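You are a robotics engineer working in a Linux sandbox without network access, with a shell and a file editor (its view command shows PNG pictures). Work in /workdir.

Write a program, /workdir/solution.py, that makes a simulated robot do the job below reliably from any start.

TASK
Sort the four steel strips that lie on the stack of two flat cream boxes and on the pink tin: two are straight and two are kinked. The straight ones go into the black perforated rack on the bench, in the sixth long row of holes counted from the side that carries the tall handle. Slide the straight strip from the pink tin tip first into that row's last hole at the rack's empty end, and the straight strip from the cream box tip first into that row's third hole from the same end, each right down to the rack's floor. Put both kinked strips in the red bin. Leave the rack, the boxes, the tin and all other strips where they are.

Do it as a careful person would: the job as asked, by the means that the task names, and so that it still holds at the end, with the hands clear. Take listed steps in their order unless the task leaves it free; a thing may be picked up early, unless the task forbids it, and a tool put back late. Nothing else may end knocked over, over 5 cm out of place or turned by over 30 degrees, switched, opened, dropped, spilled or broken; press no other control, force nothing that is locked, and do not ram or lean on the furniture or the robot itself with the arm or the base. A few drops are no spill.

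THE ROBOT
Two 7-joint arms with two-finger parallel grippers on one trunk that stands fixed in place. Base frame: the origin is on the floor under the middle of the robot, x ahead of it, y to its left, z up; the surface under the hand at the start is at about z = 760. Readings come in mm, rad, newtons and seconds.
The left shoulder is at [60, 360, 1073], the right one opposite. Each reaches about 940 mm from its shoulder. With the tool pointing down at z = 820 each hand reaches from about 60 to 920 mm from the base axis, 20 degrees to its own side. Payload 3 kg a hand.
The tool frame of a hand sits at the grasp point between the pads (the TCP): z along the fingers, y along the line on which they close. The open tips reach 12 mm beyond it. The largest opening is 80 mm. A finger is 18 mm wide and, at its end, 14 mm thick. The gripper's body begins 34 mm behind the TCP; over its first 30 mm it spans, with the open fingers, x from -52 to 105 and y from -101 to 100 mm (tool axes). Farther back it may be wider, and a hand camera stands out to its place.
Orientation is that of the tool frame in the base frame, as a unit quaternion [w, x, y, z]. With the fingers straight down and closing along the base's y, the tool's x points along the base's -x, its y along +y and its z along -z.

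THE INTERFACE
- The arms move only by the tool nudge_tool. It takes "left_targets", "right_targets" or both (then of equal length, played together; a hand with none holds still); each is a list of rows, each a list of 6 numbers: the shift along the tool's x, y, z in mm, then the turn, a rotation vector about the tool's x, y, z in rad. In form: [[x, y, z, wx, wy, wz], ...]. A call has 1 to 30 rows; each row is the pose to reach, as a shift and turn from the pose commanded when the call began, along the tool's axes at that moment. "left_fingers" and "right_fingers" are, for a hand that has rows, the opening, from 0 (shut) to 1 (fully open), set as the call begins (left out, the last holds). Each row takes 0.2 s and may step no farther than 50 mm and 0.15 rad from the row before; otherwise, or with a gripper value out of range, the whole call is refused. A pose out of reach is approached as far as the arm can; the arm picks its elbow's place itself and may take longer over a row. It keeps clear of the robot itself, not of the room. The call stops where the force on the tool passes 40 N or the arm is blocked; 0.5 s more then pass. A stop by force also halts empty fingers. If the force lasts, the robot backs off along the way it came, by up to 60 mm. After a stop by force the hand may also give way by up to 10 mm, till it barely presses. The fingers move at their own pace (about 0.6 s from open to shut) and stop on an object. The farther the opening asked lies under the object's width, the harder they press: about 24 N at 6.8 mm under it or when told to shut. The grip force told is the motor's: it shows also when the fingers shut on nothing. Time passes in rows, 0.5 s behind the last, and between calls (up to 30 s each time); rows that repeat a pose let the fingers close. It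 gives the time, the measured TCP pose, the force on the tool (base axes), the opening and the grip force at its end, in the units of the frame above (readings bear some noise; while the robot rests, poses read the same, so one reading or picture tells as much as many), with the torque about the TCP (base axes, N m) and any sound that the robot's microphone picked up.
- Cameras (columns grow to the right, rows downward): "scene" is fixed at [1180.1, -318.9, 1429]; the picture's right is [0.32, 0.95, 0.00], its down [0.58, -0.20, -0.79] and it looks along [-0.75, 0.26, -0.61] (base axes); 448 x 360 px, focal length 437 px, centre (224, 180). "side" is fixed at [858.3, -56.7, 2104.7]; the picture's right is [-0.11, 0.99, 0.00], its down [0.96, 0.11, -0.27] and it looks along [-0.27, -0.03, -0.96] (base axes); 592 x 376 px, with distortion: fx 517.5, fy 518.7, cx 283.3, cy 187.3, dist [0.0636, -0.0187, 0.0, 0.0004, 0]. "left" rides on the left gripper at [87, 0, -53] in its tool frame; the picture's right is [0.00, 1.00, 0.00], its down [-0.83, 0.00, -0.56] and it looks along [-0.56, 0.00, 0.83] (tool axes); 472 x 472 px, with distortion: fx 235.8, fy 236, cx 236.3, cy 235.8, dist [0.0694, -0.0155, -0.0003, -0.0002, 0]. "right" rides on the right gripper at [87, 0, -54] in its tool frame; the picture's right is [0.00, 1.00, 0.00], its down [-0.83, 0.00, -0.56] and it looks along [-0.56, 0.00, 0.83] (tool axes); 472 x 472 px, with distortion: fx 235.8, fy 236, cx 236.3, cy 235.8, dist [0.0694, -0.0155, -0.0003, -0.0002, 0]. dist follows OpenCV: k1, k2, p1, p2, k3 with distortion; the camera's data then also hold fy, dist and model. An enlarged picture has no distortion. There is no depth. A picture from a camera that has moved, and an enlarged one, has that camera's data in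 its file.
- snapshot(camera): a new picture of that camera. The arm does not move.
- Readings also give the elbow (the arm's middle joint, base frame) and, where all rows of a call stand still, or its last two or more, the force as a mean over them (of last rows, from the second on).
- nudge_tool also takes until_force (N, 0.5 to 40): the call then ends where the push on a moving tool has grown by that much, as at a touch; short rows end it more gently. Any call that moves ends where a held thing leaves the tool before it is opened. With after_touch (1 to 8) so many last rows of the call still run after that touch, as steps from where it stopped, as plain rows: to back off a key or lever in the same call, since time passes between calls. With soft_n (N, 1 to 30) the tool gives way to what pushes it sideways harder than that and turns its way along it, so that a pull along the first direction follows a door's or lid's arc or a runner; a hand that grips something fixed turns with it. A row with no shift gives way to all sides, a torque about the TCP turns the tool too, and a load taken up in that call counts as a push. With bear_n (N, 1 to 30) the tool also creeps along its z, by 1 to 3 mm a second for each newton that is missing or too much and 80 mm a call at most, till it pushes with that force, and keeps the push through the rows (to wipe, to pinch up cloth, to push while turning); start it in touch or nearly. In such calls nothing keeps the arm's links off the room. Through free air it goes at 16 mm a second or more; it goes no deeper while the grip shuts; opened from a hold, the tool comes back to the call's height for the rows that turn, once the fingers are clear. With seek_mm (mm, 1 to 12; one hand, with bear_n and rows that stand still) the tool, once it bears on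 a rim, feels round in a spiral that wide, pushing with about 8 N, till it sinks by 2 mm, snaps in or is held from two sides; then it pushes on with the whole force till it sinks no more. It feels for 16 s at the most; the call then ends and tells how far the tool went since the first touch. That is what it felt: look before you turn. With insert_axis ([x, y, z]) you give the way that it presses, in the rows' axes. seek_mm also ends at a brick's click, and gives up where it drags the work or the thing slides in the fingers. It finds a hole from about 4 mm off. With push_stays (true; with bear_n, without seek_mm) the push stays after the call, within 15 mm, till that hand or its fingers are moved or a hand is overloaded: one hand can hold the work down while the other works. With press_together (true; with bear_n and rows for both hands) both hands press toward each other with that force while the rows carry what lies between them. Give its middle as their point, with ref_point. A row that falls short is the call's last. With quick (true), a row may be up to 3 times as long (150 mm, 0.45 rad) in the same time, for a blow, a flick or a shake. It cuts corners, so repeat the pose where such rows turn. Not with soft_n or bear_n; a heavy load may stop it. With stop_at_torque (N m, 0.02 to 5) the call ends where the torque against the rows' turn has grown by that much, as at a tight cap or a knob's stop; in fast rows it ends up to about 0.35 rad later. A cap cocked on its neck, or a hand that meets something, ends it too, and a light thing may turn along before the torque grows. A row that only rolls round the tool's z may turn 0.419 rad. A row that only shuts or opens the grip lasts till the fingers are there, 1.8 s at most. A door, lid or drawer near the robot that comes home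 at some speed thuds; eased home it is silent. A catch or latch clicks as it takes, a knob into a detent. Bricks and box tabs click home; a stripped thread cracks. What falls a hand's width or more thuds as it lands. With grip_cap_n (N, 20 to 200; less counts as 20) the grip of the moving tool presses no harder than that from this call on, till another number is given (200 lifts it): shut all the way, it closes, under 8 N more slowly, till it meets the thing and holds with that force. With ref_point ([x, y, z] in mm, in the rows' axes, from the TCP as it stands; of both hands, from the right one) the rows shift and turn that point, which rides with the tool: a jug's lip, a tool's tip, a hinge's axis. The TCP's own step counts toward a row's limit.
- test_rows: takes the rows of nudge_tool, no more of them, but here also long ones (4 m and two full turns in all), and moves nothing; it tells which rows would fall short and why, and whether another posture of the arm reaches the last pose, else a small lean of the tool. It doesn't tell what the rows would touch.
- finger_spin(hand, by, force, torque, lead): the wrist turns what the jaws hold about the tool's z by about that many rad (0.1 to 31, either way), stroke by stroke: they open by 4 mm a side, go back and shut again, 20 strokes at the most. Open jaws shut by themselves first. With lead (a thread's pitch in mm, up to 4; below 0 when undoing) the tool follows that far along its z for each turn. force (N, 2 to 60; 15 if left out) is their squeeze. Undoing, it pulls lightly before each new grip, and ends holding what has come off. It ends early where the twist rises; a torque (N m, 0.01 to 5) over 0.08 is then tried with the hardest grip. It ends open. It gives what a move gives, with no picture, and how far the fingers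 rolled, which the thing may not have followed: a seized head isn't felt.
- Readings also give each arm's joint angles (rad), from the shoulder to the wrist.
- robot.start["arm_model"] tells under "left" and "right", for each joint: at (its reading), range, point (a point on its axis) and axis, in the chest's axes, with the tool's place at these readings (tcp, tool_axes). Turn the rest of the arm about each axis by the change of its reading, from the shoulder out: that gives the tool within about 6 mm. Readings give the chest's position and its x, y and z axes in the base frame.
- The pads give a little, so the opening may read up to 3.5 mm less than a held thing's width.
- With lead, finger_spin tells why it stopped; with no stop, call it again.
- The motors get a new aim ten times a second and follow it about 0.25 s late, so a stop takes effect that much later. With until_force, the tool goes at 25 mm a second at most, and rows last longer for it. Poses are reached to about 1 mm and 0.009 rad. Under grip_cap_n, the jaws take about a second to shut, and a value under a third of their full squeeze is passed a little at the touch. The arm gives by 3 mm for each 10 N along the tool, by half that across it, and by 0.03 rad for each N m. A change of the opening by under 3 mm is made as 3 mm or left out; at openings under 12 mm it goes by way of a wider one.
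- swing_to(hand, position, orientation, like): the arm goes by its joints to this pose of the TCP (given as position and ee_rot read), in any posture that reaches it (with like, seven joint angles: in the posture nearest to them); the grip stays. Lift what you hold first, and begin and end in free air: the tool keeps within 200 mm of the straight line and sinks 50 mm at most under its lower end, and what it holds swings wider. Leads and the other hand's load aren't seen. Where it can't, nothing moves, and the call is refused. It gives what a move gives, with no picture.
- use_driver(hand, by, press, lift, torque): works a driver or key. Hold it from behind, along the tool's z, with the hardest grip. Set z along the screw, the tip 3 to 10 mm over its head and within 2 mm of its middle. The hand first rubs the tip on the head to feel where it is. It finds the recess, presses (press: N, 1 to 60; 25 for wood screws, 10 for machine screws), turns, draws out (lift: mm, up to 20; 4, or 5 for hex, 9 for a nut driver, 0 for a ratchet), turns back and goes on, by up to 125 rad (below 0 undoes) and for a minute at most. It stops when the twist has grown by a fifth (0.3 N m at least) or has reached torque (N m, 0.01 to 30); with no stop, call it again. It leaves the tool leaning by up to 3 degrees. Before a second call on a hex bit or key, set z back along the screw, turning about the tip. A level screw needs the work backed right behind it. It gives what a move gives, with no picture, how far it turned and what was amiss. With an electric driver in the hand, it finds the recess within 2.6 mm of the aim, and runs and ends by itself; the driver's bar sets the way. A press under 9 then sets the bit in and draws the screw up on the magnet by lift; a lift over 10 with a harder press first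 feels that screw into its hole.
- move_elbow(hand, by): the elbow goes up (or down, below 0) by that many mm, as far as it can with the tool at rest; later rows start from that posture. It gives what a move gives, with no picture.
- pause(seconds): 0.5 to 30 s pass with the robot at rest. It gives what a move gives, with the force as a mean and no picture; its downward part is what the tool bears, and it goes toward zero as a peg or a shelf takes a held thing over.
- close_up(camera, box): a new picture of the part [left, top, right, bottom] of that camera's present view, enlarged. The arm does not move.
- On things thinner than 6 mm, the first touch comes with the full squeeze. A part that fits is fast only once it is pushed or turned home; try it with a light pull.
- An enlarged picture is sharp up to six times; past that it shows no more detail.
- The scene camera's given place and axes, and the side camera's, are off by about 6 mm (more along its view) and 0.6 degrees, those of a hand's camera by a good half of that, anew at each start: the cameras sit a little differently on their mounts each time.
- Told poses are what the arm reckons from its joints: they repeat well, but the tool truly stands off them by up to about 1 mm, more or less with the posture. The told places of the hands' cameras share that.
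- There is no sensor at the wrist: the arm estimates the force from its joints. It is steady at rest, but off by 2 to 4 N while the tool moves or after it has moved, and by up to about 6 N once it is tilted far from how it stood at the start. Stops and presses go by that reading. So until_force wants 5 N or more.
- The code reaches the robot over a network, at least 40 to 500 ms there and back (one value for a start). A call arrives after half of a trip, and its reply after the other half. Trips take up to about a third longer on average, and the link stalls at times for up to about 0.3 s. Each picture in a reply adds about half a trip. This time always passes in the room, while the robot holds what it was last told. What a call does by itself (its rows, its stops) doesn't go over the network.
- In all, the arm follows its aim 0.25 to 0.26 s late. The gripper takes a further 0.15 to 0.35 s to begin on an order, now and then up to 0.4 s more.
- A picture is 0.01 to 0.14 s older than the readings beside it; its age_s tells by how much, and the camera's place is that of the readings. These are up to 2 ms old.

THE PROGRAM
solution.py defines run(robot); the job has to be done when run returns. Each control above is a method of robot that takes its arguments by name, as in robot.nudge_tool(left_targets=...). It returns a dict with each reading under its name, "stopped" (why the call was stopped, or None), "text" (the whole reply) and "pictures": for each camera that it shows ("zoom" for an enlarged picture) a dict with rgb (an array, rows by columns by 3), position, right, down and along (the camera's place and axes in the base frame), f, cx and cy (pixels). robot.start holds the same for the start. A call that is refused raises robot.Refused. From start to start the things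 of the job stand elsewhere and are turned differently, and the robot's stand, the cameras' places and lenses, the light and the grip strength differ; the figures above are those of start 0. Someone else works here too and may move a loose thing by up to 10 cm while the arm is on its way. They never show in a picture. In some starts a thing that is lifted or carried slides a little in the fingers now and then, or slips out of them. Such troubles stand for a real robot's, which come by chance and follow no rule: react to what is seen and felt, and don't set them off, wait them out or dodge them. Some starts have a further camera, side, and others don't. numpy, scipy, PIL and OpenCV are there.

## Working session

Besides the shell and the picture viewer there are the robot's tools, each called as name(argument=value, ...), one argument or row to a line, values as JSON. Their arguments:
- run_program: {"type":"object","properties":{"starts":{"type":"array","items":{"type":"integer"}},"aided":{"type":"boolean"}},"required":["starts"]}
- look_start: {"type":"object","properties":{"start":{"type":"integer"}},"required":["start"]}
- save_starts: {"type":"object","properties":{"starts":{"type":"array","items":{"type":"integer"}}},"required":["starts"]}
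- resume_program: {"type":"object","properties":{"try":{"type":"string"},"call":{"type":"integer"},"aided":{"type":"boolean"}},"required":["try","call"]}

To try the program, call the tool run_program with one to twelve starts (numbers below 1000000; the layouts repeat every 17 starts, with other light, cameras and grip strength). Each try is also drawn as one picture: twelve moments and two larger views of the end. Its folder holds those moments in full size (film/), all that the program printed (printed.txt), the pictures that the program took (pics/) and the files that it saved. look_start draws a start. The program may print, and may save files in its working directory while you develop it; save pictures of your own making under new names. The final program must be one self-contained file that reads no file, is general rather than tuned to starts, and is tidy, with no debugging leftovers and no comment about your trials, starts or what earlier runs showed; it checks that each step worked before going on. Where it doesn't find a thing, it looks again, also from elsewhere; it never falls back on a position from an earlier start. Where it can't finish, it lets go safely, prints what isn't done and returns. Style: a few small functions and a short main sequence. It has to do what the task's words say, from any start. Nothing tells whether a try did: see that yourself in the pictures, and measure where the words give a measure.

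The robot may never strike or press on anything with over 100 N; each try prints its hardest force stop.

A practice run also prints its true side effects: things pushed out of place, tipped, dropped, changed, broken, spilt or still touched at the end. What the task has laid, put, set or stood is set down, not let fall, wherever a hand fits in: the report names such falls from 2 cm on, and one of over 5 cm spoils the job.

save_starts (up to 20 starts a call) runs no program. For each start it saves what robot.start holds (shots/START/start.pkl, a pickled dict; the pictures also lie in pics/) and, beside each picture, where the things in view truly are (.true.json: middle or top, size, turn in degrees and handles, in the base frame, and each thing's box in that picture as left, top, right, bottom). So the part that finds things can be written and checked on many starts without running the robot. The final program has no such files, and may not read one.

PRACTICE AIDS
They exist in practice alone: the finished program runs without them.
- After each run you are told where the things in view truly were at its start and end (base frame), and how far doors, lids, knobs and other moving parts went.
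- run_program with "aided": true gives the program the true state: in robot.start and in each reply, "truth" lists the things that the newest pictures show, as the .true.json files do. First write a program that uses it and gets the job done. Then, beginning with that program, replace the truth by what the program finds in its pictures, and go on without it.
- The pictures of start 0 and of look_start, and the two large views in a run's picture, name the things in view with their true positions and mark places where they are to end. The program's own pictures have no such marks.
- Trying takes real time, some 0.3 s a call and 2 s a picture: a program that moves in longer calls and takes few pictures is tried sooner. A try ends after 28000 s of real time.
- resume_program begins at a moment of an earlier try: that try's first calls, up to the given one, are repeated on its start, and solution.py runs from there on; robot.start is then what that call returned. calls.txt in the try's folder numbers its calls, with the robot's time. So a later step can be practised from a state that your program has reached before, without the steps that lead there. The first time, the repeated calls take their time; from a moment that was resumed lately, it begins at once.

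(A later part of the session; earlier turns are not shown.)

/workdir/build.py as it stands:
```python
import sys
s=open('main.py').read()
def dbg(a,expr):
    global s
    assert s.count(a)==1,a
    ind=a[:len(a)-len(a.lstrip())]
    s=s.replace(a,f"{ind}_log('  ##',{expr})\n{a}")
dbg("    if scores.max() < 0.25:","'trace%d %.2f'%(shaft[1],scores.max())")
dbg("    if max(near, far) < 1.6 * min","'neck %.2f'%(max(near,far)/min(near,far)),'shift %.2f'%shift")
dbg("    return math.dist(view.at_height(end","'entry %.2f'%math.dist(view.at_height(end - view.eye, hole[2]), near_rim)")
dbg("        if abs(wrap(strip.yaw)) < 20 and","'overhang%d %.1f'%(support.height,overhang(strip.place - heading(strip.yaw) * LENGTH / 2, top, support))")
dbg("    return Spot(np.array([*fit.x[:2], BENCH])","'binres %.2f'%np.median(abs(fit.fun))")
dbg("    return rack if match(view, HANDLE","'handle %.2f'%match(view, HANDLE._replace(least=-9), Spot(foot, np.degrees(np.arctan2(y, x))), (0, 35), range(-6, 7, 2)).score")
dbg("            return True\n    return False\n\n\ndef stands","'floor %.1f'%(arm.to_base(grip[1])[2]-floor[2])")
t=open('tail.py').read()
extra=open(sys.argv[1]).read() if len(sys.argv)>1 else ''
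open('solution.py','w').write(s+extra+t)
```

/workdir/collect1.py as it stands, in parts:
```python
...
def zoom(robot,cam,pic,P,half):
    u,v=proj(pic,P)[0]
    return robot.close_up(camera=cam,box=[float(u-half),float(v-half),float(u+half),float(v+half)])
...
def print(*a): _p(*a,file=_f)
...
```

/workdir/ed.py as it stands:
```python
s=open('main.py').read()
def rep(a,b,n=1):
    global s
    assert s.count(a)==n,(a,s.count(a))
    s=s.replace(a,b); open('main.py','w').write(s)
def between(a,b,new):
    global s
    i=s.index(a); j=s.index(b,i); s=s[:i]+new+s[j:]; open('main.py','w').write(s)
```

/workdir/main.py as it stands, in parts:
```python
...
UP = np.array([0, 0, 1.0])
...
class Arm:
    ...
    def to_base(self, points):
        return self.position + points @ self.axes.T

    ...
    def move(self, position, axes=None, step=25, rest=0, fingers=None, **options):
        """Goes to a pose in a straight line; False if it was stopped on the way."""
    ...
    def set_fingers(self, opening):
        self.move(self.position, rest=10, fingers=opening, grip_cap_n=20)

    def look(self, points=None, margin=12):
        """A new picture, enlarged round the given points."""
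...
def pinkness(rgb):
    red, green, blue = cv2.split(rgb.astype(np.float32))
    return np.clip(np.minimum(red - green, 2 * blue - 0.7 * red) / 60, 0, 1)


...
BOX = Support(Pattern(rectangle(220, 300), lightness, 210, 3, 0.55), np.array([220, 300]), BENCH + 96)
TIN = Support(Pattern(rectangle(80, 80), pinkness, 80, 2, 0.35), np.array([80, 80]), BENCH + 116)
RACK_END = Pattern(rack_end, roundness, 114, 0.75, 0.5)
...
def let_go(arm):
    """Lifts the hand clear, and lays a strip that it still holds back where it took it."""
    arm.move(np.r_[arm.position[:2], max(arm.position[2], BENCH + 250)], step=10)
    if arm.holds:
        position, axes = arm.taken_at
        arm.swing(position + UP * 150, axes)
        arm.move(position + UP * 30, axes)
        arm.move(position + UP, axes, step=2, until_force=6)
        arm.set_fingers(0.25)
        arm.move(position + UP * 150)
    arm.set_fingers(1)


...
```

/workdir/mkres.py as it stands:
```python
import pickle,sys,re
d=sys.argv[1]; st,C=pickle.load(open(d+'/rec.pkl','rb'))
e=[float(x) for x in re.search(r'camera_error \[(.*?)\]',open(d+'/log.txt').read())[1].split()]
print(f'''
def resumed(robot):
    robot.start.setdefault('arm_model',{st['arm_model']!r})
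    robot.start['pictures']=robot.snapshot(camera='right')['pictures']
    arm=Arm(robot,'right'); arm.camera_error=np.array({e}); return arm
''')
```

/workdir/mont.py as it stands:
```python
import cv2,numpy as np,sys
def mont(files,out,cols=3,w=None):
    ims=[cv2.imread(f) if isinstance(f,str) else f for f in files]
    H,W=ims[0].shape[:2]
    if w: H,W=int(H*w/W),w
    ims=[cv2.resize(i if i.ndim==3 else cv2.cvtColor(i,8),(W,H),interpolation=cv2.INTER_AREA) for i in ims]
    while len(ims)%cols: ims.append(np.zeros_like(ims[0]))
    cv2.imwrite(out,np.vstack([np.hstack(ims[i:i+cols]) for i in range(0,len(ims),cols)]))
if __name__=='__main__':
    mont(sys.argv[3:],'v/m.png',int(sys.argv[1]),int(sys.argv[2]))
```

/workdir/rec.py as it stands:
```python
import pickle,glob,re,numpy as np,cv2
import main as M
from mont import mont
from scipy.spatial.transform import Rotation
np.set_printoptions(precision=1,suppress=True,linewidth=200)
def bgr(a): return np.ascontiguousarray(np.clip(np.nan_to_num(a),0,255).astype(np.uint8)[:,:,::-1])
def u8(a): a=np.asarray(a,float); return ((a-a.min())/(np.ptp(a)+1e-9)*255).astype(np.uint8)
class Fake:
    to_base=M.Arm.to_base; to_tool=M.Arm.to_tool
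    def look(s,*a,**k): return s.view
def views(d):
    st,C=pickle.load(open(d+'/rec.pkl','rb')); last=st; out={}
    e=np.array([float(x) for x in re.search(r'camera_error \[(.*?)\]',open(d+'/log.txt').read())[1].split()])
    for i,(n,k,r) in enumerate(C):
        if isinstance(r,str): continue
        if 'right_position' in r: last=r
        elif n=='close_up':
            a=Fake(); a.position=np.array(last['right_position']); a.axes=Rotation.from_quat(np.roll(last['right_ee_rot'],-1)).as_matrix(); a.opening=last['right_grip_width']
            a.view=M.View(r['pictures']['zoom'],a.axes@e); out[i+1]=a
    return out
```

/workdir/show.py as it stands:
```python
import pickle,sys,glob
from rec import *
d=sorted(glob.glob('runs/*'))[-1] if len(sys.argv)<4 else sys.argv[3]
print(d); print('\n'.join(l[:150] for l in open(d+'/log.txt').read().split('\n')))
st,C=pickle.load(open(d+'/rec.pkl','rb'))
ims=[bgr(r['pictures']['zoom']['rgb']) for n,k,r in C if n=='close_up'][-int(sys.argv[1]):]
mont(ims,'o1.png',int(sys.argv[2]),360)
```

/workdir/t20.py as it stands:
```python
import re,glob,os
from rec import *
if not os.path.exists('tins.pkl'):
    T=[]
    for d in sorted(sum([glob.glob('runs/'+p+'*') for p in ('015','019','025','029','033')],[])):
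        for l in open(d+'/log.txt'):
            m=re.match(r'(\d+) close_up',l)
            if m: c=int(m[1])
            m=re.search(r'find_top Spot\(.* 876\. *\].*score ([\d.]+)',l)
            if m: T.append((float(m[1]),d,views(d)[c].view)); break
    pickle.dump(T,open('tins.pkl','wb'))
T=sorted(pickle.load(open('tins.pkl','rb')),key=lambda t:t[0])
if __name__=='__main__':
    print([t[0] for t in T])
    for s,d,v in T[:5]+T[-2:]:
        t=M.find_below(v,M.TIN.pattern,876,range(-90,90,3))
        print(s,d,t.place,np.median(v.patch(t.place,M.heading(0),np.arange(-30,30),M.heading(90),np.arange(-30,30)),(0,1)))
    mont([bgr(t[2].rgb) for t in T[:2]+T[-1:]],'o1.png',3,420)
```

```bash
cd /workdir && sed -i 's/^for a,b,c in .*/for a,b,c in [(45,.52,25)]:/' t22.py && python t22.py && python - <<'E'
from ed import *
rep("np.clip(np.minimum(red - green, 2 * blue - 0.7 * red) / 60, 0, 1)","np.clip(np.minimum((red - green) / 45, (blue - 0.52 * red) / 25), 0, 1)")
E
awk 'length>120' main.py; python -m pyflakes main.py 2>/dev/null; grep -n "print\|open(\|pickle\|truth" main.py; wc -l main.py; sed -n '/^def put_in_rack/,/^# ---.*bin/p' main.py; cp main.py main_v7.py; cp main.py solution.py; python -c "
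import random
random.seed(7)
out=[]
for l in list(range(17))+[10]:
    while True:
        n=random.randrange(2000,999999)
        if n%17==l: out.append(n);break
print(out)
import glob; print([n for n in out if glob.glob('runs/*_start%d'%n)])"
```

```text
45 0.52 25 true ['0.48', '0.53', '0.53', '0.57'] false ['0.31', '0.31', '0.32', '0.36'] err [-4.7 -2.8] [4.7 3.6]
717:    print(f'Not done: {name} ({"; ".join(reasons)})')
729 main.py
def put_in_rack(arm, support, number, tilt=0):
    """Stands the straight strip from a support in a hole of the target row, counted from the empty end."""
    rack = search(arm, 'the rack', find_rack, first=1)
    grip = pick(arm, support, STRAIGHT)
    rack = count_holes(arm, rack)
    arm.swing(*upright(rack, grip, hole_at(rack, number) + UP * 85))
    for slide in (0, 3, -3, 6, -6):  # how far a strip whose head is hidden may have slid in the jaws
        guess = STRAIGHT.head + np.outer([slide, slide + LENGTH], unit(grip[1] - grip[0]))
        rack, grip = aim(arm, rack, guess, number)
        if enter(arm, rack, grip, number) and sink(arm, rack, grip, number, tilt):
            break
        arm.move(arm.position + UP * (PLATE + 12 - arm.to_base(grip[1])[2]), step=6)
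    else:
        raise Failed('the strip does not go into its hole')
    arm.set_fingers(0.3)
    arm.move(arm.position - UP * 14, step=3, until_force=8)  # wipes off a head that clings to a pad
    arm.move(arm.to_base(-60 * UP), step=15)
    arm.move(arm.position + UP * 14)
    if not stands_in(arm, hole_at(rack, number)):
        raise Failed('the strip is not seen to stand in its hole')
    arm.move(arm.position + UP * 90, fingers=1)


# ---------------------------------------------------------------- into the bin
[955893, 325466, 472636, 161367, 587184, 737567, 145577, 641434, 915288, 57129, 667226, 130809, 122956, 211629, 31294, 955364, 686697, 350669]
[]
```

```bash
cd /workdir && python - <<'E'
from ed import *
rep("pinkness, 80, 2, 0.35)","pinkness, 80, 2, 0.38)")
rep("""BENCH + 250)], step=10)
    if arm.holds:
""","""BENCH + 250)], step=10)
    arm.set_fingers(0)  # also finds a strip that only clings to a pad
    if arm.holds:
""")
E
cp main.py main_v7.py; cp main.py solution.py; python -c "import solution"
```

```text
(no output)
```

run_program(
  starts=[955893,325466,472636,161367,587184,737567,145577,641434,915288,57129,667226,130809],
)

```text
start 955893: the program ran to its end; ended at 228 s after 124 calls; force stops 0; side effects: none; picture: runs/034_start955893/film.png
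truly, at the start (base frame, mm): steel strip middle [567.0, -10.0, 877.0], turned 0.0 degrees; rack hole 48 in row 6 top [817.0, -29.0, 790.0], turned -88.0 degrees; steel strip middle [484.0, 245.0, 857.0], turned 0.0 degrees; rack hole 46 in row 6 top [816.0, -3.0, 790.0], turned -88.0 degrees; kinked reject strip middle [484.0, 95.0, 857.0], turned 0.0 degrees; red reject bin middle [633.0, -279.0, 822.0], turned 174.0 degrees; kinked reject strip middle [484.0, 165.0, 857.0], turned 0.0 degrees; flat packing box middle [560.0, 230.0, 832.0], turned -90.0 degrees; lid middle [570.0, 0.0, 867.0], turned -90.0 degrees; flat packing box middle [560.0, 230.0, 784.0], turned -90.0 degrees; tea tin middle [570.0, 0.0, 816.0], turned -90.0 degrees; perforated coating rack middle [796.0, 284.0, 1189.0], turned -88.0 degrees; steel strip middle [786.0, -204.0, 761.0], turned 57.0 degrees; steel strip middle [795.0, -166.0, 761.0], turned 49.0 degrees; steel strip middle [809.0, -201.0, 761.0], turned 64.0 degrees; steel strip middle [800.0, -138.0, 761.0], turned 36.0 degrees
truly, at the end (base frame, mm): steel strip middle [817.0, -35.0, 841.0], turned 85.0 degrees; rack hole 48 in row 6 top [817.0, -29.0, 790.0], turned -88.0 degrees; steel strip middle [811.0, -5.0, 841.0], turned 28.0 degrees; rack hole 46 in row 6 top [816.0, -3.0, 790.0], turned -88.0 degrees; kinked reject strip middle [633.0, -290.0, 765.0], turned -6.0 degrees; red reject bin middle [633.0, -279.0, 822.0], turned 174.0 degrees; kinked reject strip middle [633.0, -287.0, 765.0], turned -21.0 degrees; lid middle [570.0, 0.0, 867.0], turned -90.0 degrees; steel strip middle [786.0, -204.0, 761.0], turned 57.0 degrees; steel strip middle [809.0, -201.0, 761.0], turned 64.0 degrees; steel strip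 middle [795.0, -166.0, 761.0], turned 49.0 degrees; tea tin middle [570.0, 0.0, 816.0], turned -90.0 degrees; steel strip middle [800.0, -138.0, 761.0], turned 36.0 degrees; steel strip middle [842.0, -196.0, 761.0], turned 70.0 degrees; steel strip middle [896.0, -244.0, 761.0], turned -8.0 degrees; steel strip middle [890.0, -124.0, 761.0], turned 11.0 degrees

start 325466: the program ran to its end; ended at 270 s after 124 calls; force stops 0; side effects: none; picture: runs/034_start325466/film.png
truly, at the start (base frame, mm): steel strip middle [567.0, -10.0, 877.0], turned 0.0 degrees; rack hole 48 in row 6 top [817.0, -29.0, 790.0], turned -88.0 degrees; steel strip middle [484.0, 245.0, 857.0], turned 0.0 degrees; rack hole 46 in row 6 top [816.0, -2.0, 790.0], turned -88.0 degrees; kinked reject strip middle [484.0, 95.0, 857.0], turned 0.0 degrees; red reject bin middle [544.0, -273.0, 822.0], turned 173.0 degrees; kinked reject strip middle [484.0, 165.0, 857.0], turned 0.0 degrees; flat packing box middle [560.0, 230.0, 832.0], turned -90.0 degrees; flat packing box middle [560.0, 230.0, 784.0], turned -90.0 degrees; lid middle [570.0, 0.0, 867.0], turned -90.0 degrees; perforated coating rack middle [796.0, 284.0, 1189.0], turned -88.0 degrees; tea tin middle [570.0, 0.0, 816.0], turned -90.0 degrees; steel strip middle [786.0, -204.0, 761.0], turned 57.0 degrees
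truly, at the end (base frame, mm): steel strip middle [817.0, -34.0, 841.0], turned 87.0 degrees; rack hole 48 in row 6 top [817.0, -29.0, 790.0], turned -88.0 degrees; steel strip middle [810.0, -4.0, 841.0], turned 5.0 degrees; rack hole 46 in row 6 top [816.0, -2.0, 790.0], turned -88.0 degrees; kinked reject strip middle [550.0, -268.0, 765.0], turned -9.0 degrees; red reject bin middle [544.0, -273.0, 822.0], turned 173.0 degrees; kinked reject strip middle [559.0, -265.0, 765.0], turned -13.0 degrees; lid middle [570.0, 0.0, 867.0], turned -90.0 degrees; tea tin middle [570.0, 0.0, 816.0], turned -90.0 degrees; steel strip middle [786.0, -204.0, 761.0], turned 57.0 degrees; steel strip middle [795.0, -166.0, 761.0], turned 49.0 degrees; steel strip middle [809.0, -201.0, 761.0], turned 64.0 degrees; steel strip middle [800.0, -137.0, 761.0], turned 36.0 degrees; steel strip middle [842.0, -196.0, 761.0], turned 70.0 degrees; steel strip middle [896.0, -244.0, 761.0], turned -8.0 degrees

start 472636: the program ran to its end; ended at 231 s after 127 calls; force stops 0; side effects: none; picture: runs/034_start472636/film.png
truly, at the start (base frame, mm): steel strip middle [567.0, -10.0, 877.0], turned 0.0 degrees; rack hole 48 in row 6 top [817.0, -29.0, 790.0], turned -88.0 degrees; steel strip middle [484.0, 245.0, 857.0], turned 0.0 degrees; rack hole 46 in row 6 top [816.0, -3.0, 790.0], turned -88.0 degrees; kinked reject strip middle [484.0, 95.0, 857.0], turned 0.0 degrees; red reject bin middle [609.0, -239.0, 822.0], turned 25.0 degrees; kinked reject strip middle [484.0, 165.0, 857.0], turned 0.0 degrees; lid middle [570.0, 0.0, 867.0], turned -90.0 degrees; flat packing box middle [560.0, 230.0, 832.0], turned -90.0 degrees; tea tin middle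 [570.0, 0.0, 816.0], turned -90.0 degrees; perforated coating rack middle [796.0, 284.0, 1189.0], turned -88.0 degrees; flat packing box middle [560.0, 230.0, 784.0], turned -90.0 degrees; steel strip middle [786.0, -204.0, 761.0], turned 57.0 degrees; steel strip middle [795.0, -166.0, 761.0], turned 49.0 degrees; steel strip middle [800.0, -138.0, 761.0], turned 36.0 degrees; steel strip middle [809.0, -201.0, 761.0], turned 64.0 degrees
truly, at the end (base frame, mm): steel strip middle [817.0, -35.0, 841.0], turned 85.0 degrees; rack hole 48 in row 6 top [817.0, -29.0, 790.0], turned -88.0 degrees; steel strip middle [813.0, -5.0, 842.0], turned 19.0 degrees; rack hole 46 in row 6 top [816.0, -3.0, 790.0], turned -88.0 degrees; kinked reject strip middle [614.0, -242.0, 766.0], turned 15.0 degrees; red reject bin middle [609.0, -239.0, 822.0], turned 25.0 degrees; kinked reject strip middle [611.0, -245.0, 765.0], turned 14.0 degrees; lid middle [570.0, 0.0, 867.0], turned -90.0 degrees; tea tin middle [570.0, 0.0, 816.0], turned -90.0 degrees; steel strip middle [786.0, -204.0, 761.0], turned 57.0 degrees; steel strip middle [795.0, -166.0, 761.0], turned 49.0 degrees; steel strip middle [809.0, -201.0, 761.0], turned 64.0 degrees; steel strip middle [800.0, -138.0, 761.0], turned 36.0 degrees; steel strip middle [842.0, -196.0, 761.0], turned 70.0 degrees; steel strip middle [896.0, -244.0, 761.0], turned -8.0 degrees; steel strip middle [890.0, -124.0, 761.0], turned 11.0 degrees

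start 161367: the program ran to its end; ended at 278 s after 127 calls; force stops 0; side effects: none; picture: runs/034_start161367/film.png
truly, at the start (base frame, mm): steel strip middle [517.0, 40.0, 877.0], turned 0.0 degrees; rack hole 48 in row 6 top [767.0, 21.0, 790.0], turned -88.0 degrees; steel strip middle [434.0, 295.0, 857.0], turned 0.0 degrees; rack hole 46 in row 6 top [766.0, 47.0, 790.0], turned -88.0 degrees; kinked reject strip middle [434.0, 145.0, 857.0], turned 0.0 degrees; red reject bin middle [516.0, -327.0, 822.0], turned -102.0 degrees; kinked reject strip middle [434.0, 215.0, 857.0], turned 0.0 degrees; lid middle [520.0, 50.0, 867.0], turned -90.0 degrees; perforated coating rack middle [746.0, 334.0, 1189.0], turned -88.0 degrees; flat packing box middle [510.0, 280.0, 832.0], turned -90.0 degrees; tea tin middle [520.0, 50.0, 816.0], turned -90.0 degrees; steel strip middle [767.0, 480.0, 841.0], turned 32.0 degrees; flat packing box middle [510.0, 280.0, 784.0], turned -90.0 degrees; steel strip middle [790.0, 461.0, 841.0], turned 152.0 degrees; steel strip middle [785.0, 471.0, 841.0], turned 92.0 degrees; steel strip middle [736.0, -154.0, 761.0], turned 57.0 degrees
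truly, at the end (base frame, mm): steel strip middle [767.0, 15.0, 841.0], turned 84.0 degrees; rack hole 48 in row 6 top [767.0, 21.0, 790.0], turned -88.0 degrees; steel strip middle [772.0, 50.0, 841.0], turned -152.0 degrees; rack hole 46 in row 6 top [766.0, 47.0, 790.0], turned -88.0 degrees; kinked reject strip middle [521.0, -327.0, 767.0], turned 68.0 degrees; red reject bin middle [516.0, -327.0, 822.0], turned -102.0 degrees; kinked reject strip middle [523.0, -333.0, 765.0], turned 60.0 degrees; steel strip middle [736.0, -154.0, 761.0], turned 57.0 degrees; steel strip middle [759.0, -151.0, 761.0], turned 64.0 degrees; steel strip middle [745.0, -116.0, 761.0], turned 49.0 degrees; steel strip middle [792.0, -146.0, 761.0], turned 70.0 degrees; lid middle [520.0, 50.0, 867.0], turned -90.0 degrees; steel strip middle [750.0, -88.0, 761.0], turned 36.0 degrees; steel strip middle [846.0, -194.0, 761.0], turned -8.0 degrees

start 587184: the program ran to its end; ended at 240 s after 127 calls; force stops 0; side effects: none; picture: runs/034_start587184/film.png
truly, at the start (base frame, mm): steel strip middle [517.0, 40.0, 877.0], turned 0.0 degrees; rack hole 48 in row 6 top [767.0, 21.0, 790.0], turned -88.0 degrees; steel strip middle [434.0, 295.0, 857.0], turned 0.0 degrees; rack hole 46 in row 6 top [766.0, 47.0, 790.0], turned -88.0 degrees; kinked reject strip middle [434.0, 145.0, 857.0], turned 0.0 degrees; red reject bin middle [498.0, -329.0, 822.0], turned -20.0 degrees; kinked reject strip middle [434.0, 215.0, 857.0], turned 0.0 degrees; flat packing box middle [510.0, 280.0, 832.0], turned -90.0 degrees; flat packing box middle [510.0, 280.0, 784.0], turned -90.0 degrees; lid middle [520.0, 50.0, 867.0], turned -90.0 degrees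; tea tin middle [520.0, 50.0, 816.0], turned -90.0 degrees; perforated coating rack middle [746.0, 334.0, 1189.0], turned -88.0 degrees; steel strip middle [736.0, -154.0, 761.0], turned 57.0 degrees; steel strip middle [745.0, -116.0, 761.0], turned 49.0 degrees; steel strip middle [759.0, -151.0, 761.0], turned 64.0 degrees; steel strip middle [750.0, -88.0, 761.0], turned 36.0 degrees
truly, at the end (base frame, mm): steel strip middle [767.0, 15.0, 841.0], turned 85.0 degrees; rack hole 48 in row 6 top [767.0, 21.0, 790.0], turned -88.0 degrees; steel strip middle [762.0, 45.0, 842.0], turned 19.0 degrees; rack hole 46 in row 6 top [766.0, 47.0, 790.0], turned -88.0 degrees; kinked reject strip middle [498.0, -332.0, 765.0], turned -44.0 degrees; red reject bin middle [498.0, -329.0, 822.0], turned -20.0 degrees; kinked reject strip middle [492.0, -337.0, 765.0], turned -47.0 degrees; lid middle [520.0, 50.0, 867.0], turned -90.0 degrees; steel strip middle [736.0, -154.0, 761.0], turned 57.0 degrees; steel strip middle [759.0, -151.0, 761.0], turned 64.0 degrees; tea tin middle [520.0, 50.0, 816.0], turned -90.0 degrees; steel strip middle [745.0, -116.0, 761.0], turned 49.0 degrees; steel strip middle [750.0, -88.0, 761.0], turned 36.0 degrees; steel strip middle [792.0, -146.0, 761.0], turned 70.0 degrees

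start 737567: the program ran to its end; ended at 255 s after 127 calls; force stops 0; side effects: none; picture: runs/034_start737567/film.png
truly, at the start (base frame, mm): steel strip middle [567.0, -10.0, 877.0], turned 0.0 degrees; rack hole 48 in row 6 top [817.0, -29.0, 790.0], turned -88.0 degrees; steel strip middle [484.0, 245.0, 857.0], turned 0.0 degrees; rack hole 46 in row 6 top [816.0, -3.0, 790.0], turned -88.0 degrees; kinked reject strip middle [484.0, 95.0, 857.0], turned 0.0 degrees; red reject bin middle [515.0, -278.0, 822.0], turned -98.0 degrees; kinked reject strip middle [484.0, 165.0, 857.0], turned 0.0 degrees; flat packing box middle [560.0, 230.0, 832.0], turned -90.0 degrees; lid middle [570.0, 0.0, 867.0], turned -90.0 degrees; flat packing box middle [560.0, 230.0, 784.0], turned -90.0 degrees; perforated coating rack middle [796.0, 284.0, 1189.0], turned -88.0 degrees; tea tin middle [570.0, 0.0, 816.0], turned -90.0 degrees
truly, at the end (base frame, mm): steel strip middle [817.0, -35.0, 841.0], turned 85.0 degrees; rack hole 48 in row 6 top [817.0, -29.0, 790.0], turned -88.0 degrees; steel strip middle [822.0, 1.0, 841.0], turned -148.0 degrees; rack hole 46 in row 6 top [816.0, -3.0, 790.0], turned -88.0 degrees; kinked reject strip middle [515.0, -275.0, 765.0], turned 67.0 degrees; red reject bin middle [515.0, -278.0, 822.0], turned -98.0 degrees; kinked reject strip middle [520.0, -280.0, 765.0], turned 64.0 degrees; lid middle [570.0, 0.0, 867.0], turned -90.0 degrees; tea tin middle [570.0, 0.0, 816.0], turned -90.0 degrees; steel strip middle [786.0, -204.0, 761.0], turned 57.0 degrees; steel strip middle [809.0, -201.0, 761.0], turned 64.0 degrees; steel strip middle [795.0, -166.0, 761.0], turned 49.0 degrees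; steel strip middle [800.0, -138.0, 761.0], turned 36.0 degrees; steel strip middle [842.0, -196.0, 761.0], turned 70.0 degrees

start 145577: the program ran to its end; ended at 301 s after 149 calls; force stops 0; side effects: none; picture: runs/034_start145577/film.png
truly, at the start (base frame, mm): steel strip middle [567.0, -10.0, 877.0], turned 0.0 degrees; rack hole 48 in row 6 top [817.0, -29.0, 790.0], turned -88.0 degrees; steel strip middle [484.0, 245.0, 857.0], turned 0.0 degrees; rack hole 46 in row 6 top [816.0, -3.0, 790.0], turned -88.0 degrees; kinked reject strip middle [484.0, 95.0, 857.0], turned 0.0 degrees; red reject bin middle [535.0, -262.0, 822.0], turned -115.0 degrees; kinked reject strip middle [484.0, 165.0, 857.0], turned 0.0 degrees; flat packing box middle [560.0, 230.0, 832.0], turned -90.0 degrees; perforated coating rack middle [796.0, 284.0, 1189.0], turned -88.0 degrees; lid middle [570.0, 0.0, 867.0], turned -90.0 degrees; flat packing box middle [560.0, 230.0, 784.0], turned -90.0 degrees; tea tin middle [570.0, 0.0, 816.0], turned -90.0 degrees; steel strip middle [817.0, 430.0, 841.0], turned 32.0 degrees; steel strip middle [840.0, 411.0, 841.0], turned 152.0 degrees; steel strip middle [835.0, 421.0, 841.0], turned 92.0 degrees; steel strip middle [822.0, 441.0, 841.0], turned 92.0 degrees
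truly, at the end (base frame, mm): steel strip middle [816.0, -34.0, 841.0], turned 77.0 degrees; rack hole 48 in row 6 top [817.0, -29.0, 790.0], turned -88.0 degrees; steel strip middle [808.0, -8.0, 833.0], turned 33.0 degrees; rack hole 46 in row 6 top [816.0, -3.0, 790.0], turned -88.0 degrees; kinked reject strip middle [541.0, -266.0, 766.0], turned 57.0 degrees; red reject bin middle [535.0, -262.0, 822.0], turned -115.0 degrees; kinked reject strip middle [537.0, -264.0, 765.0], turned 41.0 degrees; lid middle [570.0, 0.0, 867.0], turned -90.0 degrees; tea tin middle [570.0, 0.0, 816.0], turned -90.0 degrees; steel strip middle [786.0, -204.0, 761.0], turned 57.0 degrees; steel strip middle [795.0, -166.0, 761.0], turned 49.0 degrees; steel strip middle [809.0, -201.0, 761.0], turned 64.0 degrees; steel strip middle [800.0, -138.0, 761.0], turned 36.0 degrees; steel strip middle [842.0, -196.0, 761.0], turned 70.0 degrees; steel strip middle [896.0, -244.0, 761.0], turned -8.0 degrees
Not done: straight strip from the box into the third hole (the strip is not seen to stand in its hole; no such strip lies there; no such strip lies there)

start 641434: the program ran to its end; ended at 275 s after 127 calls; force stops 0; side effects: none; picture: runs/034_start641434/film.png
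truly, at the start (base frame, mm): steel strip middle [517.0, -60.0, 877.0], turned 0.0 degrees; rack hole 48 in row 6 top [767.0, -79.0, 790.0], turned -88.0 degrees; steel strip middle [434.0, 195.0, 857.0], turned 0.0 degrees; rack hole 46 in row 6 top [766.0, -53.0, 790.0], turned -88.0 degrees; kinked reject strip middle [434.0, 45.0, 857.0], turned 0.0 degrees; red reject bin middle [486.0, -460.0, 822.0], turned 90.0 degrees; kinked reject strip middle [434.0, 115.0, 857.0], turned 0.0 degrees; flat packing box middle [510.0, 180.0, 832.0], turned -90.0 degrees; lid middle [520.0, -50.0, 867.0], turned -90.0 degrees; perforated coating rack middle [746.0, 234.0, 1189.0], turned -88.0 degrees; flat packing box middle [510.0, 180.0, 784.0], turned -90.0 degrees; tea tin middle [520.0, -50.0, 816.0], turned -90.0 degrees; steel strip middle [736.0, -254.0, 761.0], turned 57.0 degrees; steel strip middle [759.0, -251.0, 761.0], turned 64.0 degrees; steel strip middle [745.0, -216.0, 761.0], turned 49.0 degrees; steel strip middle [750.0, -188.0, 761.0], turned 36.0 degrees
truly, at the end (base frame, mm): steel strip middle [767.0, -84.0, 841.0], turned 96.0 degrees; rack hole 48 in row 6 top [767.0, -79.0, 790.0], turned -88.0 degrees; steel strip middle [763.0, -55.0, 842.0], turned 30.0 degrees; rack hole 46 in row 6 top [766.0, -53.0, 790.0], turned -88.0 degrees; kinked reject strip middle [495.0, -458.0, 765.0], turned 87.0 degrees; red reject bin middle [486.0, -460.0, 822.0], turned 90.0 degrees; kinked reject strip middle [492.0, -463.0, 765.0], turned 74.0 degrees; steel strip middle [736.0, -254.0, 761.0], turned 57.0 degrees; steel strip middle [759.0, -251.0, 761.0], turned 64.0 degrees; steel strip middle [745.0, -216.0, 761.0], turned 49.0 degrees

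start 915288: the program ran to its end; ended at 236 s after 127 calls; force stops 0; side effects: none; picture: runs/034_start915288/film.png
truly, at the start (base frame, mm): steel strip middle [567.0, -60.0, 877.0], turned 0.0 degrees; rack hole 48 in row 6 top [817.0, -79.0, 790.0], turned -88.0 degrees; steel strip middle [484.0, 195.0, 857.0], turned 0.0 degrees; rack hole 46 in row 6 top [816.0, -52.0, 790.0], turned -88.0 degrees; kinked reject strip middle [484.0, 45.0, 857.0], turned 0.0 degrees; red reject bin middle [623.0, -299.0, 822.0], turned 101.0 degrees; kinked reject strip middle [484.0, 115.0, 857.0], turned 0.0 degrees; flat packing box middle [560.0, 180.0, 832.0], turned -90.0 degrees; flat packing box middle [560.0, 180.0, 784.0], turned -90.0 degrees; lid middle [570.0, -50.0, 867.0], turned -90.0 degrees; perforated coating rack middle [796.0, 234.0, 1189.0], turned -88.0 degrees; tea tin middle [570.0, -50.0, 816.0], turned -90.0 degrees; steel strip middle [786.0, -254.0, 761.0], turned 57.0 degrees; steel strip middle [795.0, -216.0, 761.0], turned 49.0 degrees; steel strip middle [809.0, -251.0, 761.0], turned 64.0 degrees; steel strip middle [800.0, -187.0, 761.0], turned 36.0 degrees
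truly, at the end (base frame, mm): steel strip middle [817.0, -84.0, 841.0], turned 90.0 degrees; rack hole 48 in row 6 top [817.0, -79.0, 790.0], turned -88.0 degrees; steel strip middle [811.0, -53.0, 841.0], turned -5.0 degrees; rack hole 46 in row 6 top [816.0, -52.0, 790.0], turned -88.0 degrees; kinked reject strip middle [634.0, -297.0, 766.0], turned 86.0 degrees; red reject bin middle [623.0, -299.0, 822.0], turned 101.0 degrees; kinked reject strip middle [629.0, -292.0, 765.0], turned 99.0 degrees; steel strip middle [786.0, -254.0, 761.0], turned 57.0 degrees; steel strip middle [809.0, -251.0, 761.0], turned 64.0 degrees; steel strip middle [795.0, -216.0, 761.0], turned 49.0 degrees; lid middle [570.0, -50.0, 867.0], turned -90.0 degrees; steel strip middle [800.0, -187.0, 761.0], turned 36.0 degrees; steel strip middle [842.0, -246.0, 761.0], turned 70.0 degrees; tea tin middle [570.0, -50.0, 816.0], turned -90.0 degrees; steel strip middle [896.0, -294.0, 761.0], turned -8.0 degrees; steel strip middle [890.0, -173.0, 761.0], turned 11.0 degrees

start 57129: the program ran to its end; ended at 235 s after 127 calls; force stops 0; side effects: none; picture: runs/034_start57129/film.png
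truly, at the start (base frame, mm): steel strip middle [517.0, -10.0, 877.0], turned 0.0 degrees; rack hole 48 in row 6 top [767.0, -29.0, 790.0], turned -88.0 degrees; steel strip middle [434.0, 245.0, 857.0], turned 0.0 degrees; rack hole 46 in row 6 top [766.0, -3.0, 790.0], turned -88.0 degrees; kinked reject strip middle [434.0, 95.0, 857.0], turned 0.0 degrees; red reject bin middle [502.0, -198.0, 822.0], turned -80.0 degrees; kinked reject strip middle [434.0, 165.0, 857.0], turned 0.0 degrees; flat packing box middle [510.0, 230.0, 832.0], turned -90.0 degrees; lid middle [520.0, 0.0, 867.0], turned -90.0 degrees; flat packing box middle [510.0, 230.0, 784.0], turned -90.0 degrees; tea tin middle [520.0, 0.0, 816.0], turned -90.0 degrees; perforated coating rack middle [746.0, 284.0, 1189.0], turned -88.0 degrees; steel strip middle [736.0, -204.0, 761.0], turned 57.0 degrees; steel strip middle [745.0, -166.0, 761.0], turned 49.0 degrees; steel strip middle [750.0, -138.0, 761.0], turned 36.0 degrees; steel strip middle [759.0, -201.0, 761.0], turned 64.0 degrees
truly, at the end (base frame, mm): steel strip middle [767.0, -35.0, 841.0], turned 84.0 degrees; rack hole 48 in row 6 top [767.0, -29.0, 790.0], turned -88.0 degrees; steel strip middle [761.0, -6.0, 841.0], turned 29.0 degrees; rack hole 46 in row 6 top [766.0, -3.0, 790.0], turned -88.0 degrees; kinked reject strip middle [511.0, -195.0, 765.0], turned 100.0 degrees; red reject bin middle [502.0, -198.0, 822.0], turned -80.0 degrees; kinked reject strip middle [509.0, -199.0, 765.0], turned 87.0 degrees; lid middle [520.0, 0.0, 867.0], turned -90.0 degrees; tea tin middle [520.0, 0.0, 816.0], turned -90.0 degrees; steel strip middle [736.0, -204.0, 761.0], turned 57.0 degrees; steel strip middle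 [745.0, -166.0, 761.0], turned 49.0 degrees; steel strip middle [759.0, -201.0, 761.0], turned 64.0 degrees; steel strip middle [750.0, -138.0, 761.0], turned 36.0 degrees; steel strip middle [792.0, -196.0, 761.0], turned 70.0 degrees; steel strip middle [846.0, -244.0, 761.0], turned -8.0 degrees; steel strip middle [840.0, -124.0, 761.0], turned 11.0 degrees

start 667226: the program ran to its end; ended at 237 s after 129 calls; force stops 0; side effects: none; picture: runs/034_start667226/film.png
truly, at the start (base frame, mm): steel strip middle [567.0, 40.0, 877.0], turned 0.0 degrees; rack hole 48 in row 6 top [817.0, 21.0, 790.0], turned -88.0 degrees; steel strip middle [484.0, 295.0, 857.0], turned 0.0 degrees; rack hole 46 in row 6 top [816.0, 48.0, 790.0], turned -88.0 degrees; kinked reject strip middle [484.0, 145.0, 857.0], turned 0.0 degrees; red reject bin middle [578.0, -354.0, 822.0], turned 41.0 degrees; kinked reject strip middle [484.0, 215.0, 857.0], turned 0.0 degrees; flat packing box middle [560.0, 280.0, 832.0], turned -90.0 degrees; flat packing box middle [560.0, 280.0, 784.0], turned -90.0 degrees; lid middle [570.0, 50.0, 867.0], turned -90.0 degrees; tea tin middle [570.0, 50.0, 816.0], turned -90.0 degrees; perforated coating rack middle [796.0, 334.0, 1189.0], turned -88.0 degrees; steel strip middle [786.0, -154.0, 761.0], turned 57.0 degrees
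truly, at the end (base frame, mm): steel strip middle [817.0, 15.0, 841.0], turned 84.0 degrees; rack hole 48 in row 6 top [817.0, 21.0, 790.0], turned -88.0 degrees; steel strip middle [811.0, 45.0, 841.0], turned 27.0 degrees; rack hole 46 in row 6 top [816.0, 48.0, 790.0], turned -88.0 degrees; kinked reject strip middle [583.0, -357.0, 766.0], turned 35.0 degrees; red reject bin middle [578.0, -354.0, 822.0], turned 41.0 degrees; kinked reject strip middle [580.0, -359.0, 765.0], turned 27.0 degrees; steel strip middle [786.0, -154.0, 761.0], turned 57.0 degrees; steel strip middle [809.0, -151.0, 761.0], turned 64.0 degrees; steel strip middle [795.0, -116.0, 761.0], turned 49.0 degrees; steel strip middle [842.0, -146.0, 761.0], turned 70.0 degrees; lid middle [570.0, 50.0, 867.0], turned -90.0 degrees; steel strip middle [800.0, -87.0, 761.0], turned 36.0 degrees

start 130809: the program ran to its end; ended at 256 s after 124 calls; force stops 0; side effects: none; picture: runs/034_start130809/film.png
truly, at the start (base frame, mm): steel strip middle [517.0, -10.0, 877.0], turned 0.0 degrees; rack hole 48 in row 6 top [767.0, -29.0, 790.0], turned -88.0 degrees; steel strip middle [434.0, 245.0, 857.0], turned 0.0 degrees; rack hole 46 in row 6 top [766.0, -3.0, 790.0], turned -88.0 degrees; kinked reject strip middle [434.0, 95.0, 857.0], turned 0.0 degrees; red reject bin middle [581.0, -225.0, 822.0], turned -94.0 degrees; kinked reject strip middle [434.0, 165.0, 857.0], turned 0.0 degrees; perforated coating rack middle [746.0, 284.0, 1189.0], turned -88.0 degrees; flat packing box middle [510.0, 230.0, 832.0], turned -90.0 degrees; lid middle [520.0, 0.0, 867.0], turned -90.0 degrees; steel strip middle [767.0, 430.0, 841.0], turned 32.0 degrees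; steel strip middle [785.0, 421.0, 841.0], turned 92.0 degrees; steel strip middle [772.0, 441.0, 841.0], turned 92.0 degrees; steel strip middle [790.0, 411.0, 841.0], turned 152.0 degrees; steel strip middle [772.0, 454.0, 841.0], turned 92.0 degrees; steel strip middle [760.0, 473.0, 841.0], turned 92.0 degrees
truly, at the end (base frame, mm): steel strip middle [767.0, -35.0, 841.0], turned 90.0 degrees; rack hole 48 in row 6 top [767.0, -29.0, 790.0], turned -88.0 degrees; steel strip middle [761.0, -6.0, 841.0], turned 28.0 degrees; rack hole 46 in row 6 top [766.0, -3.0, 790.0], turned -88.0 degrees; kinked reject strip middle [588.0, -228.0, 765.0], turned 73.0 degrees; red reject bin middle [581.0, -225.0, 823.0], turned -94.0 degrees; kinked reject strip middle [593.0, -225.0, 765.0], turned 92.0 degrees; steel strip middle [736.0, -204.0, 761.0], turned 57.0 degrees; lid middle [520.0, 0.0, 867.0], turned -90.0 degrees; steel strip middle [759.0, -201.0, 761.0], turned 64.0 degrees; steel strip middle [745.0, -166.0, 761.0], turned 49.0 degrees; steel strip middle [750.0, -138.0, 761.0], turned 36.0 degrees; steel strip middle [792.0, -196.0, 761.0], turned 70.0 degrees; tea tin middle [520.0, 0.0, 816.0], turned -90.0 degrees; steel strip middle [846.0, -244.0, 761.0], turned -8.0 degrees; steel strip middle [840.0, -124.0, 761.0], turned 11.0 degrees
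```

```bash
cd /workdir && d=runs/034_start145577; sed -n 52,80p $d/calls.txt | tr '\n' ';'; echo; ls $d/pics | grep zoom.png | tr '\n' ' '; ls $d; python - <<'E'
import glob,json
from mont import mont
F=sorted(glob.glob('runs/034_start145577/pics/*zoom.png'))
calls=[l.split()[0] for l in open('runs/034_start145577/calls.txt') if 'close_up' in l]
sel=[(c,f) for c,f in zip(calls,F) if 58<=int(c)<=78]
print(sel); mont([f for c,f in sel][-6:],'o1.png',3,480)
E
```

```text
52 101.1 s nudge_tool;53 102.6 s nudge_tool;54 105.9 s nudge_tool;55 107.2 s nudge_tool;56 109.3 s nudge_tool;57 112.8 s swing_to;58 113.0 s close_up;59 115.4 s swing_to;60 117.3 s nudge_tool;61 117.5 s close_up;62 117.8 s close_up;63 119.8 s nudge_tool;64 120.0 s close_up;65 120.3 s close_up;66 123.1 s nudge_tool;67 125.8 s nudge_tool;68 126.0 s close_up;69 130.2 s nudge_tool;70 131.1 s nudge_tool;71 133.5 s nudge_tool;72 136.8 s nudge_tool;73 138.4 s nudge_tool;74 140.1 s nudge_tool;75 141.0 s nudge_tool;76 141.2 s close_up;77 143.5 s nudge_tool;78 146.8 s nudge_tool;79 150.3 s nudge_tool;80 153.1 s swing_to;
003_zoom.png 006_zoom.png 008_zoom.png 011_zoom.png 012_zoom.png 014_zoom.png 017_zoom.png 028_zoom.png 031_zoom.png 032_zoom.png 035_zoom.png 036_zoom.png 040_zoom.png 050_zoom.png 054_zoom.png 057_zoom.png 058_zoom.png 061_zoom.png 063_zoom.png 074_zoom.png 077_zoom.png 078_zoom.png 081_zoom.png 082_zoom.png 085_zoom.png 095_zoom.png 101_zoom.png 104_zoom.png 105_zoom.png 107_zoom.png 113_zoom.png 116_zoom.png 117_zoom.png 119_zoom.png 125_zoom.png 126_zoom.png 129_zoom.png 131_zoom.png 140_zoom.png 142_zoom.png 152_zoom.png 154_zoom.png 155_zoom.png 157_zoom.png 159_zoom.png 168_zoom.png 170_zoom.png 180_zoom.png calls.txt
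film
film.png
pics
printed.txt
solution.py
[('58', 'runs/034_start145577/pics/074_zoom.png'), ('61', 'runs/034_start145577/pics/077_zoom.png'), ('62', 'runs/034_start145577/pics/078_zoom.png'), ('64', 'runs/034_start145577/pics/081_zoom.png'), ('65', 'runs/034_start145577/pics/082_zoom.png'), ('68', 'runs/034_start145577/pics/085_zoom.png'), ('76', 'runs/034_start145577/pics/095_zoom.png')]
```

View /workdir/o1.png

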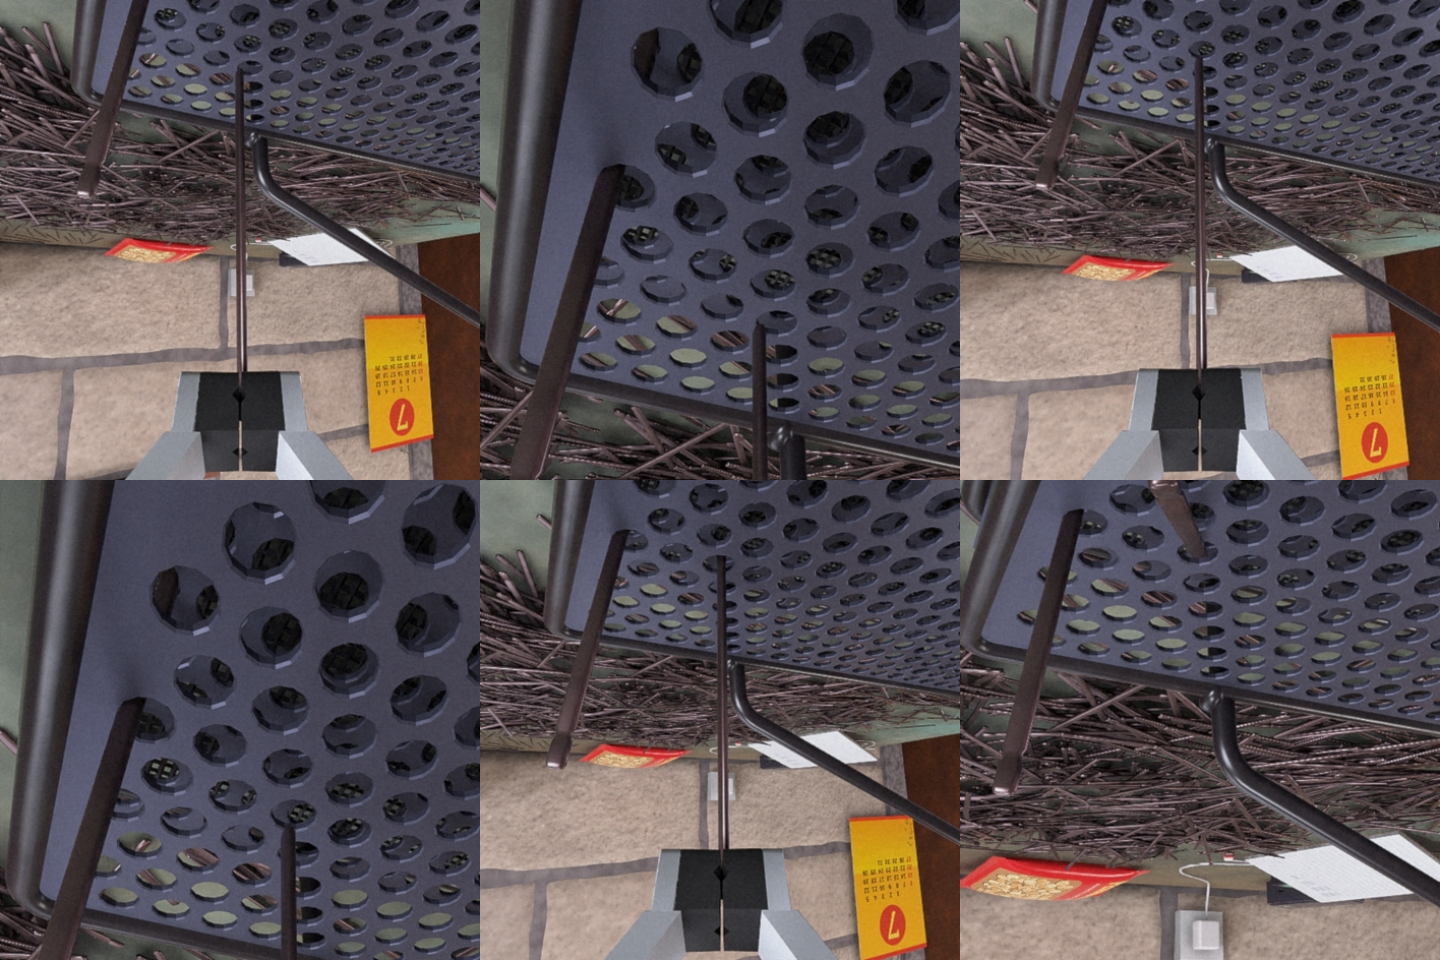

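```bash
cd /workdir && python mkres.py runs/029_start616613 | sed 's/arm.camera_error=np.array(\[[^]]*\])/arm.camera_error=np.zeros(3)/' > res0.py; cp res0.py ex8.py
cat >> ex8.py <<'E'

def run(robot):
    arm=resumed(robot)
    def z(): arm.look(arm.to_base(np.array([[0,-25,0],[0,25,0.],[45,0,50]])),margin=15)
    robot.pause(seconds=0.5); z()
    arm.set_fingers(0.3); z()
    arm.move(arm.position-UP*14,step=3,until_force=8); z()
    for k in range(3):
        arm.move(arm.to_base(-15 * UP), step=15); z()
E
python build.py ex8.py
```

```text
(no output)
```

resume_program(
  try="034_start145577",
  call=71,
)

```text
start 145577: the program ran to its end; ended at 145 s after 13 calls; force stops 0; side effects: none; picture: runs/035_start145577/film.png
truly, at the start (base frame, mm): steel strip middle [567.0, -10.0, 877.0], turned 0.0 degrees; rack hole 48 in row 6 top [817.0, -29.0, 790.0], turned -88.0 degrees; steel strip middle [484.0, 245.0, 857.0], turned 0.0 degrees; rack hole 46 in row 6 top [816.0, -3.0, 790.0], turned -88.0 degrees; kinked reject strip middle [484.0, 95.0, 857.0], turned 0.0 degrees; red reject bin middle [535.0, -262.0, 822.0], turned -115.0 degrees; kinked reject strip middle [484.0, 165.0, 857.0], turned 0.0 degrees; flat packing box middle [560.0, 230.0, 832.0], turned -90.0 degrees; perforated coating rack middle [796.0, 284.0, 1189.0], turned -88.0 degrees; lid middle [570.0, 0.0, 867.0], turned -90.0 degrees; flat packing box middle [560.0, 230.0, 784.0], turned -90.0 degrees; tea tin middle [570.0, 0.0, 816.0], turned -90.0 degrees; steel strip middle [817.0, 430.0, 841.0], turned 32.0 degrees; steel strip middle [840.0, 411.0, 841.0], turned 152.0 degrees; steel strip middle [835.0, 421.0, 841.0], turned 92.0 degrees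; steel strip middle [822.0, 441.0, 841.0], turned 92.0 degrees
truly, at the end (base frame, mm): steel strip middle [816.0, -34.0, 841.0], turned 77.0 degrees; rack hole 48 in row 6 top [817.0, -29.0, 790.0], turned -88.0 degrees; steel strip middle [833.0, 4.0, 821.0], turned 23.0 degrees; rack hole 46 in row 6 top [816.0, -3.0, 790.0], turned -88.0 degrees; kinked reject strip middle [484.0, 95.0, 857.0], turned 0.0 degrees; red reject bin middle [535.0, -262.0, 822.0], turned -115.0 degrees; kinked reject strip middle [484.0, 165.0, 857.0], turned 0.0 degrees; steel strip middle [800.0, -138.0, 761.0], turned 36.0 degrees; steel strip middle [924.0, 20.0, 765.0], turned -96.0 degrees; steel strip middle [795.0, -166.0, 761.0], turned 49.0 degrees; lid middle [570.0, 0.0, 867.0], turned -90.0 degrees; steel strip middle [928.0, 27.0, 767.0], turned -99.0 degrees; steel strip middle [890.0, -124.0, 761.0], turned 11.0 degrees; steel strip middle [933.0, 19.0, 766.0], turned -113.0 degrees; steel strip middle [932.0, 39.0, 764.0], turned -110.0 degrees; steel strip middle [948.0, -12.0, 761.0], turned -131.0 degrees
```

```bash
cd /workdir && python show.py 6 3 | grep -v close_up
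```

```text
runs/035_start145577
1 snapshot
2 pause t 135.0 [810.0, -6.4, 894.2] F [0.6, 0.2, 2.4] w 0.6 21.2  
4 nudge_tool t 138.8 [808.9, -6.4, 894.2] F [0.6, -0.8, 0.2] w 23.6 0.0  
6 nudge_tool t 140.6 [809.0, -5.2, 892.4] F [-0.2, 1.2, 2.2] w 24.0 0.3 STOP stopped in row 4 (right hand): the force on the tool changed by as much a
8 nudge_tool t 142.0 [800.6, -11.8, 902.8] F [2.7, 0.2, 1.7] w 23.8 0.3  
10 nudge_tool t 143.2 [791.3, -17.0, 913.6] F [2.8, 0.0, 0.9] w 23.6 0.1  
12 nudge_tool t 144.3 [781.8, -21.4, 924.5] F [1.6, -1.4, 0.3] w 23.6 0.1  
```

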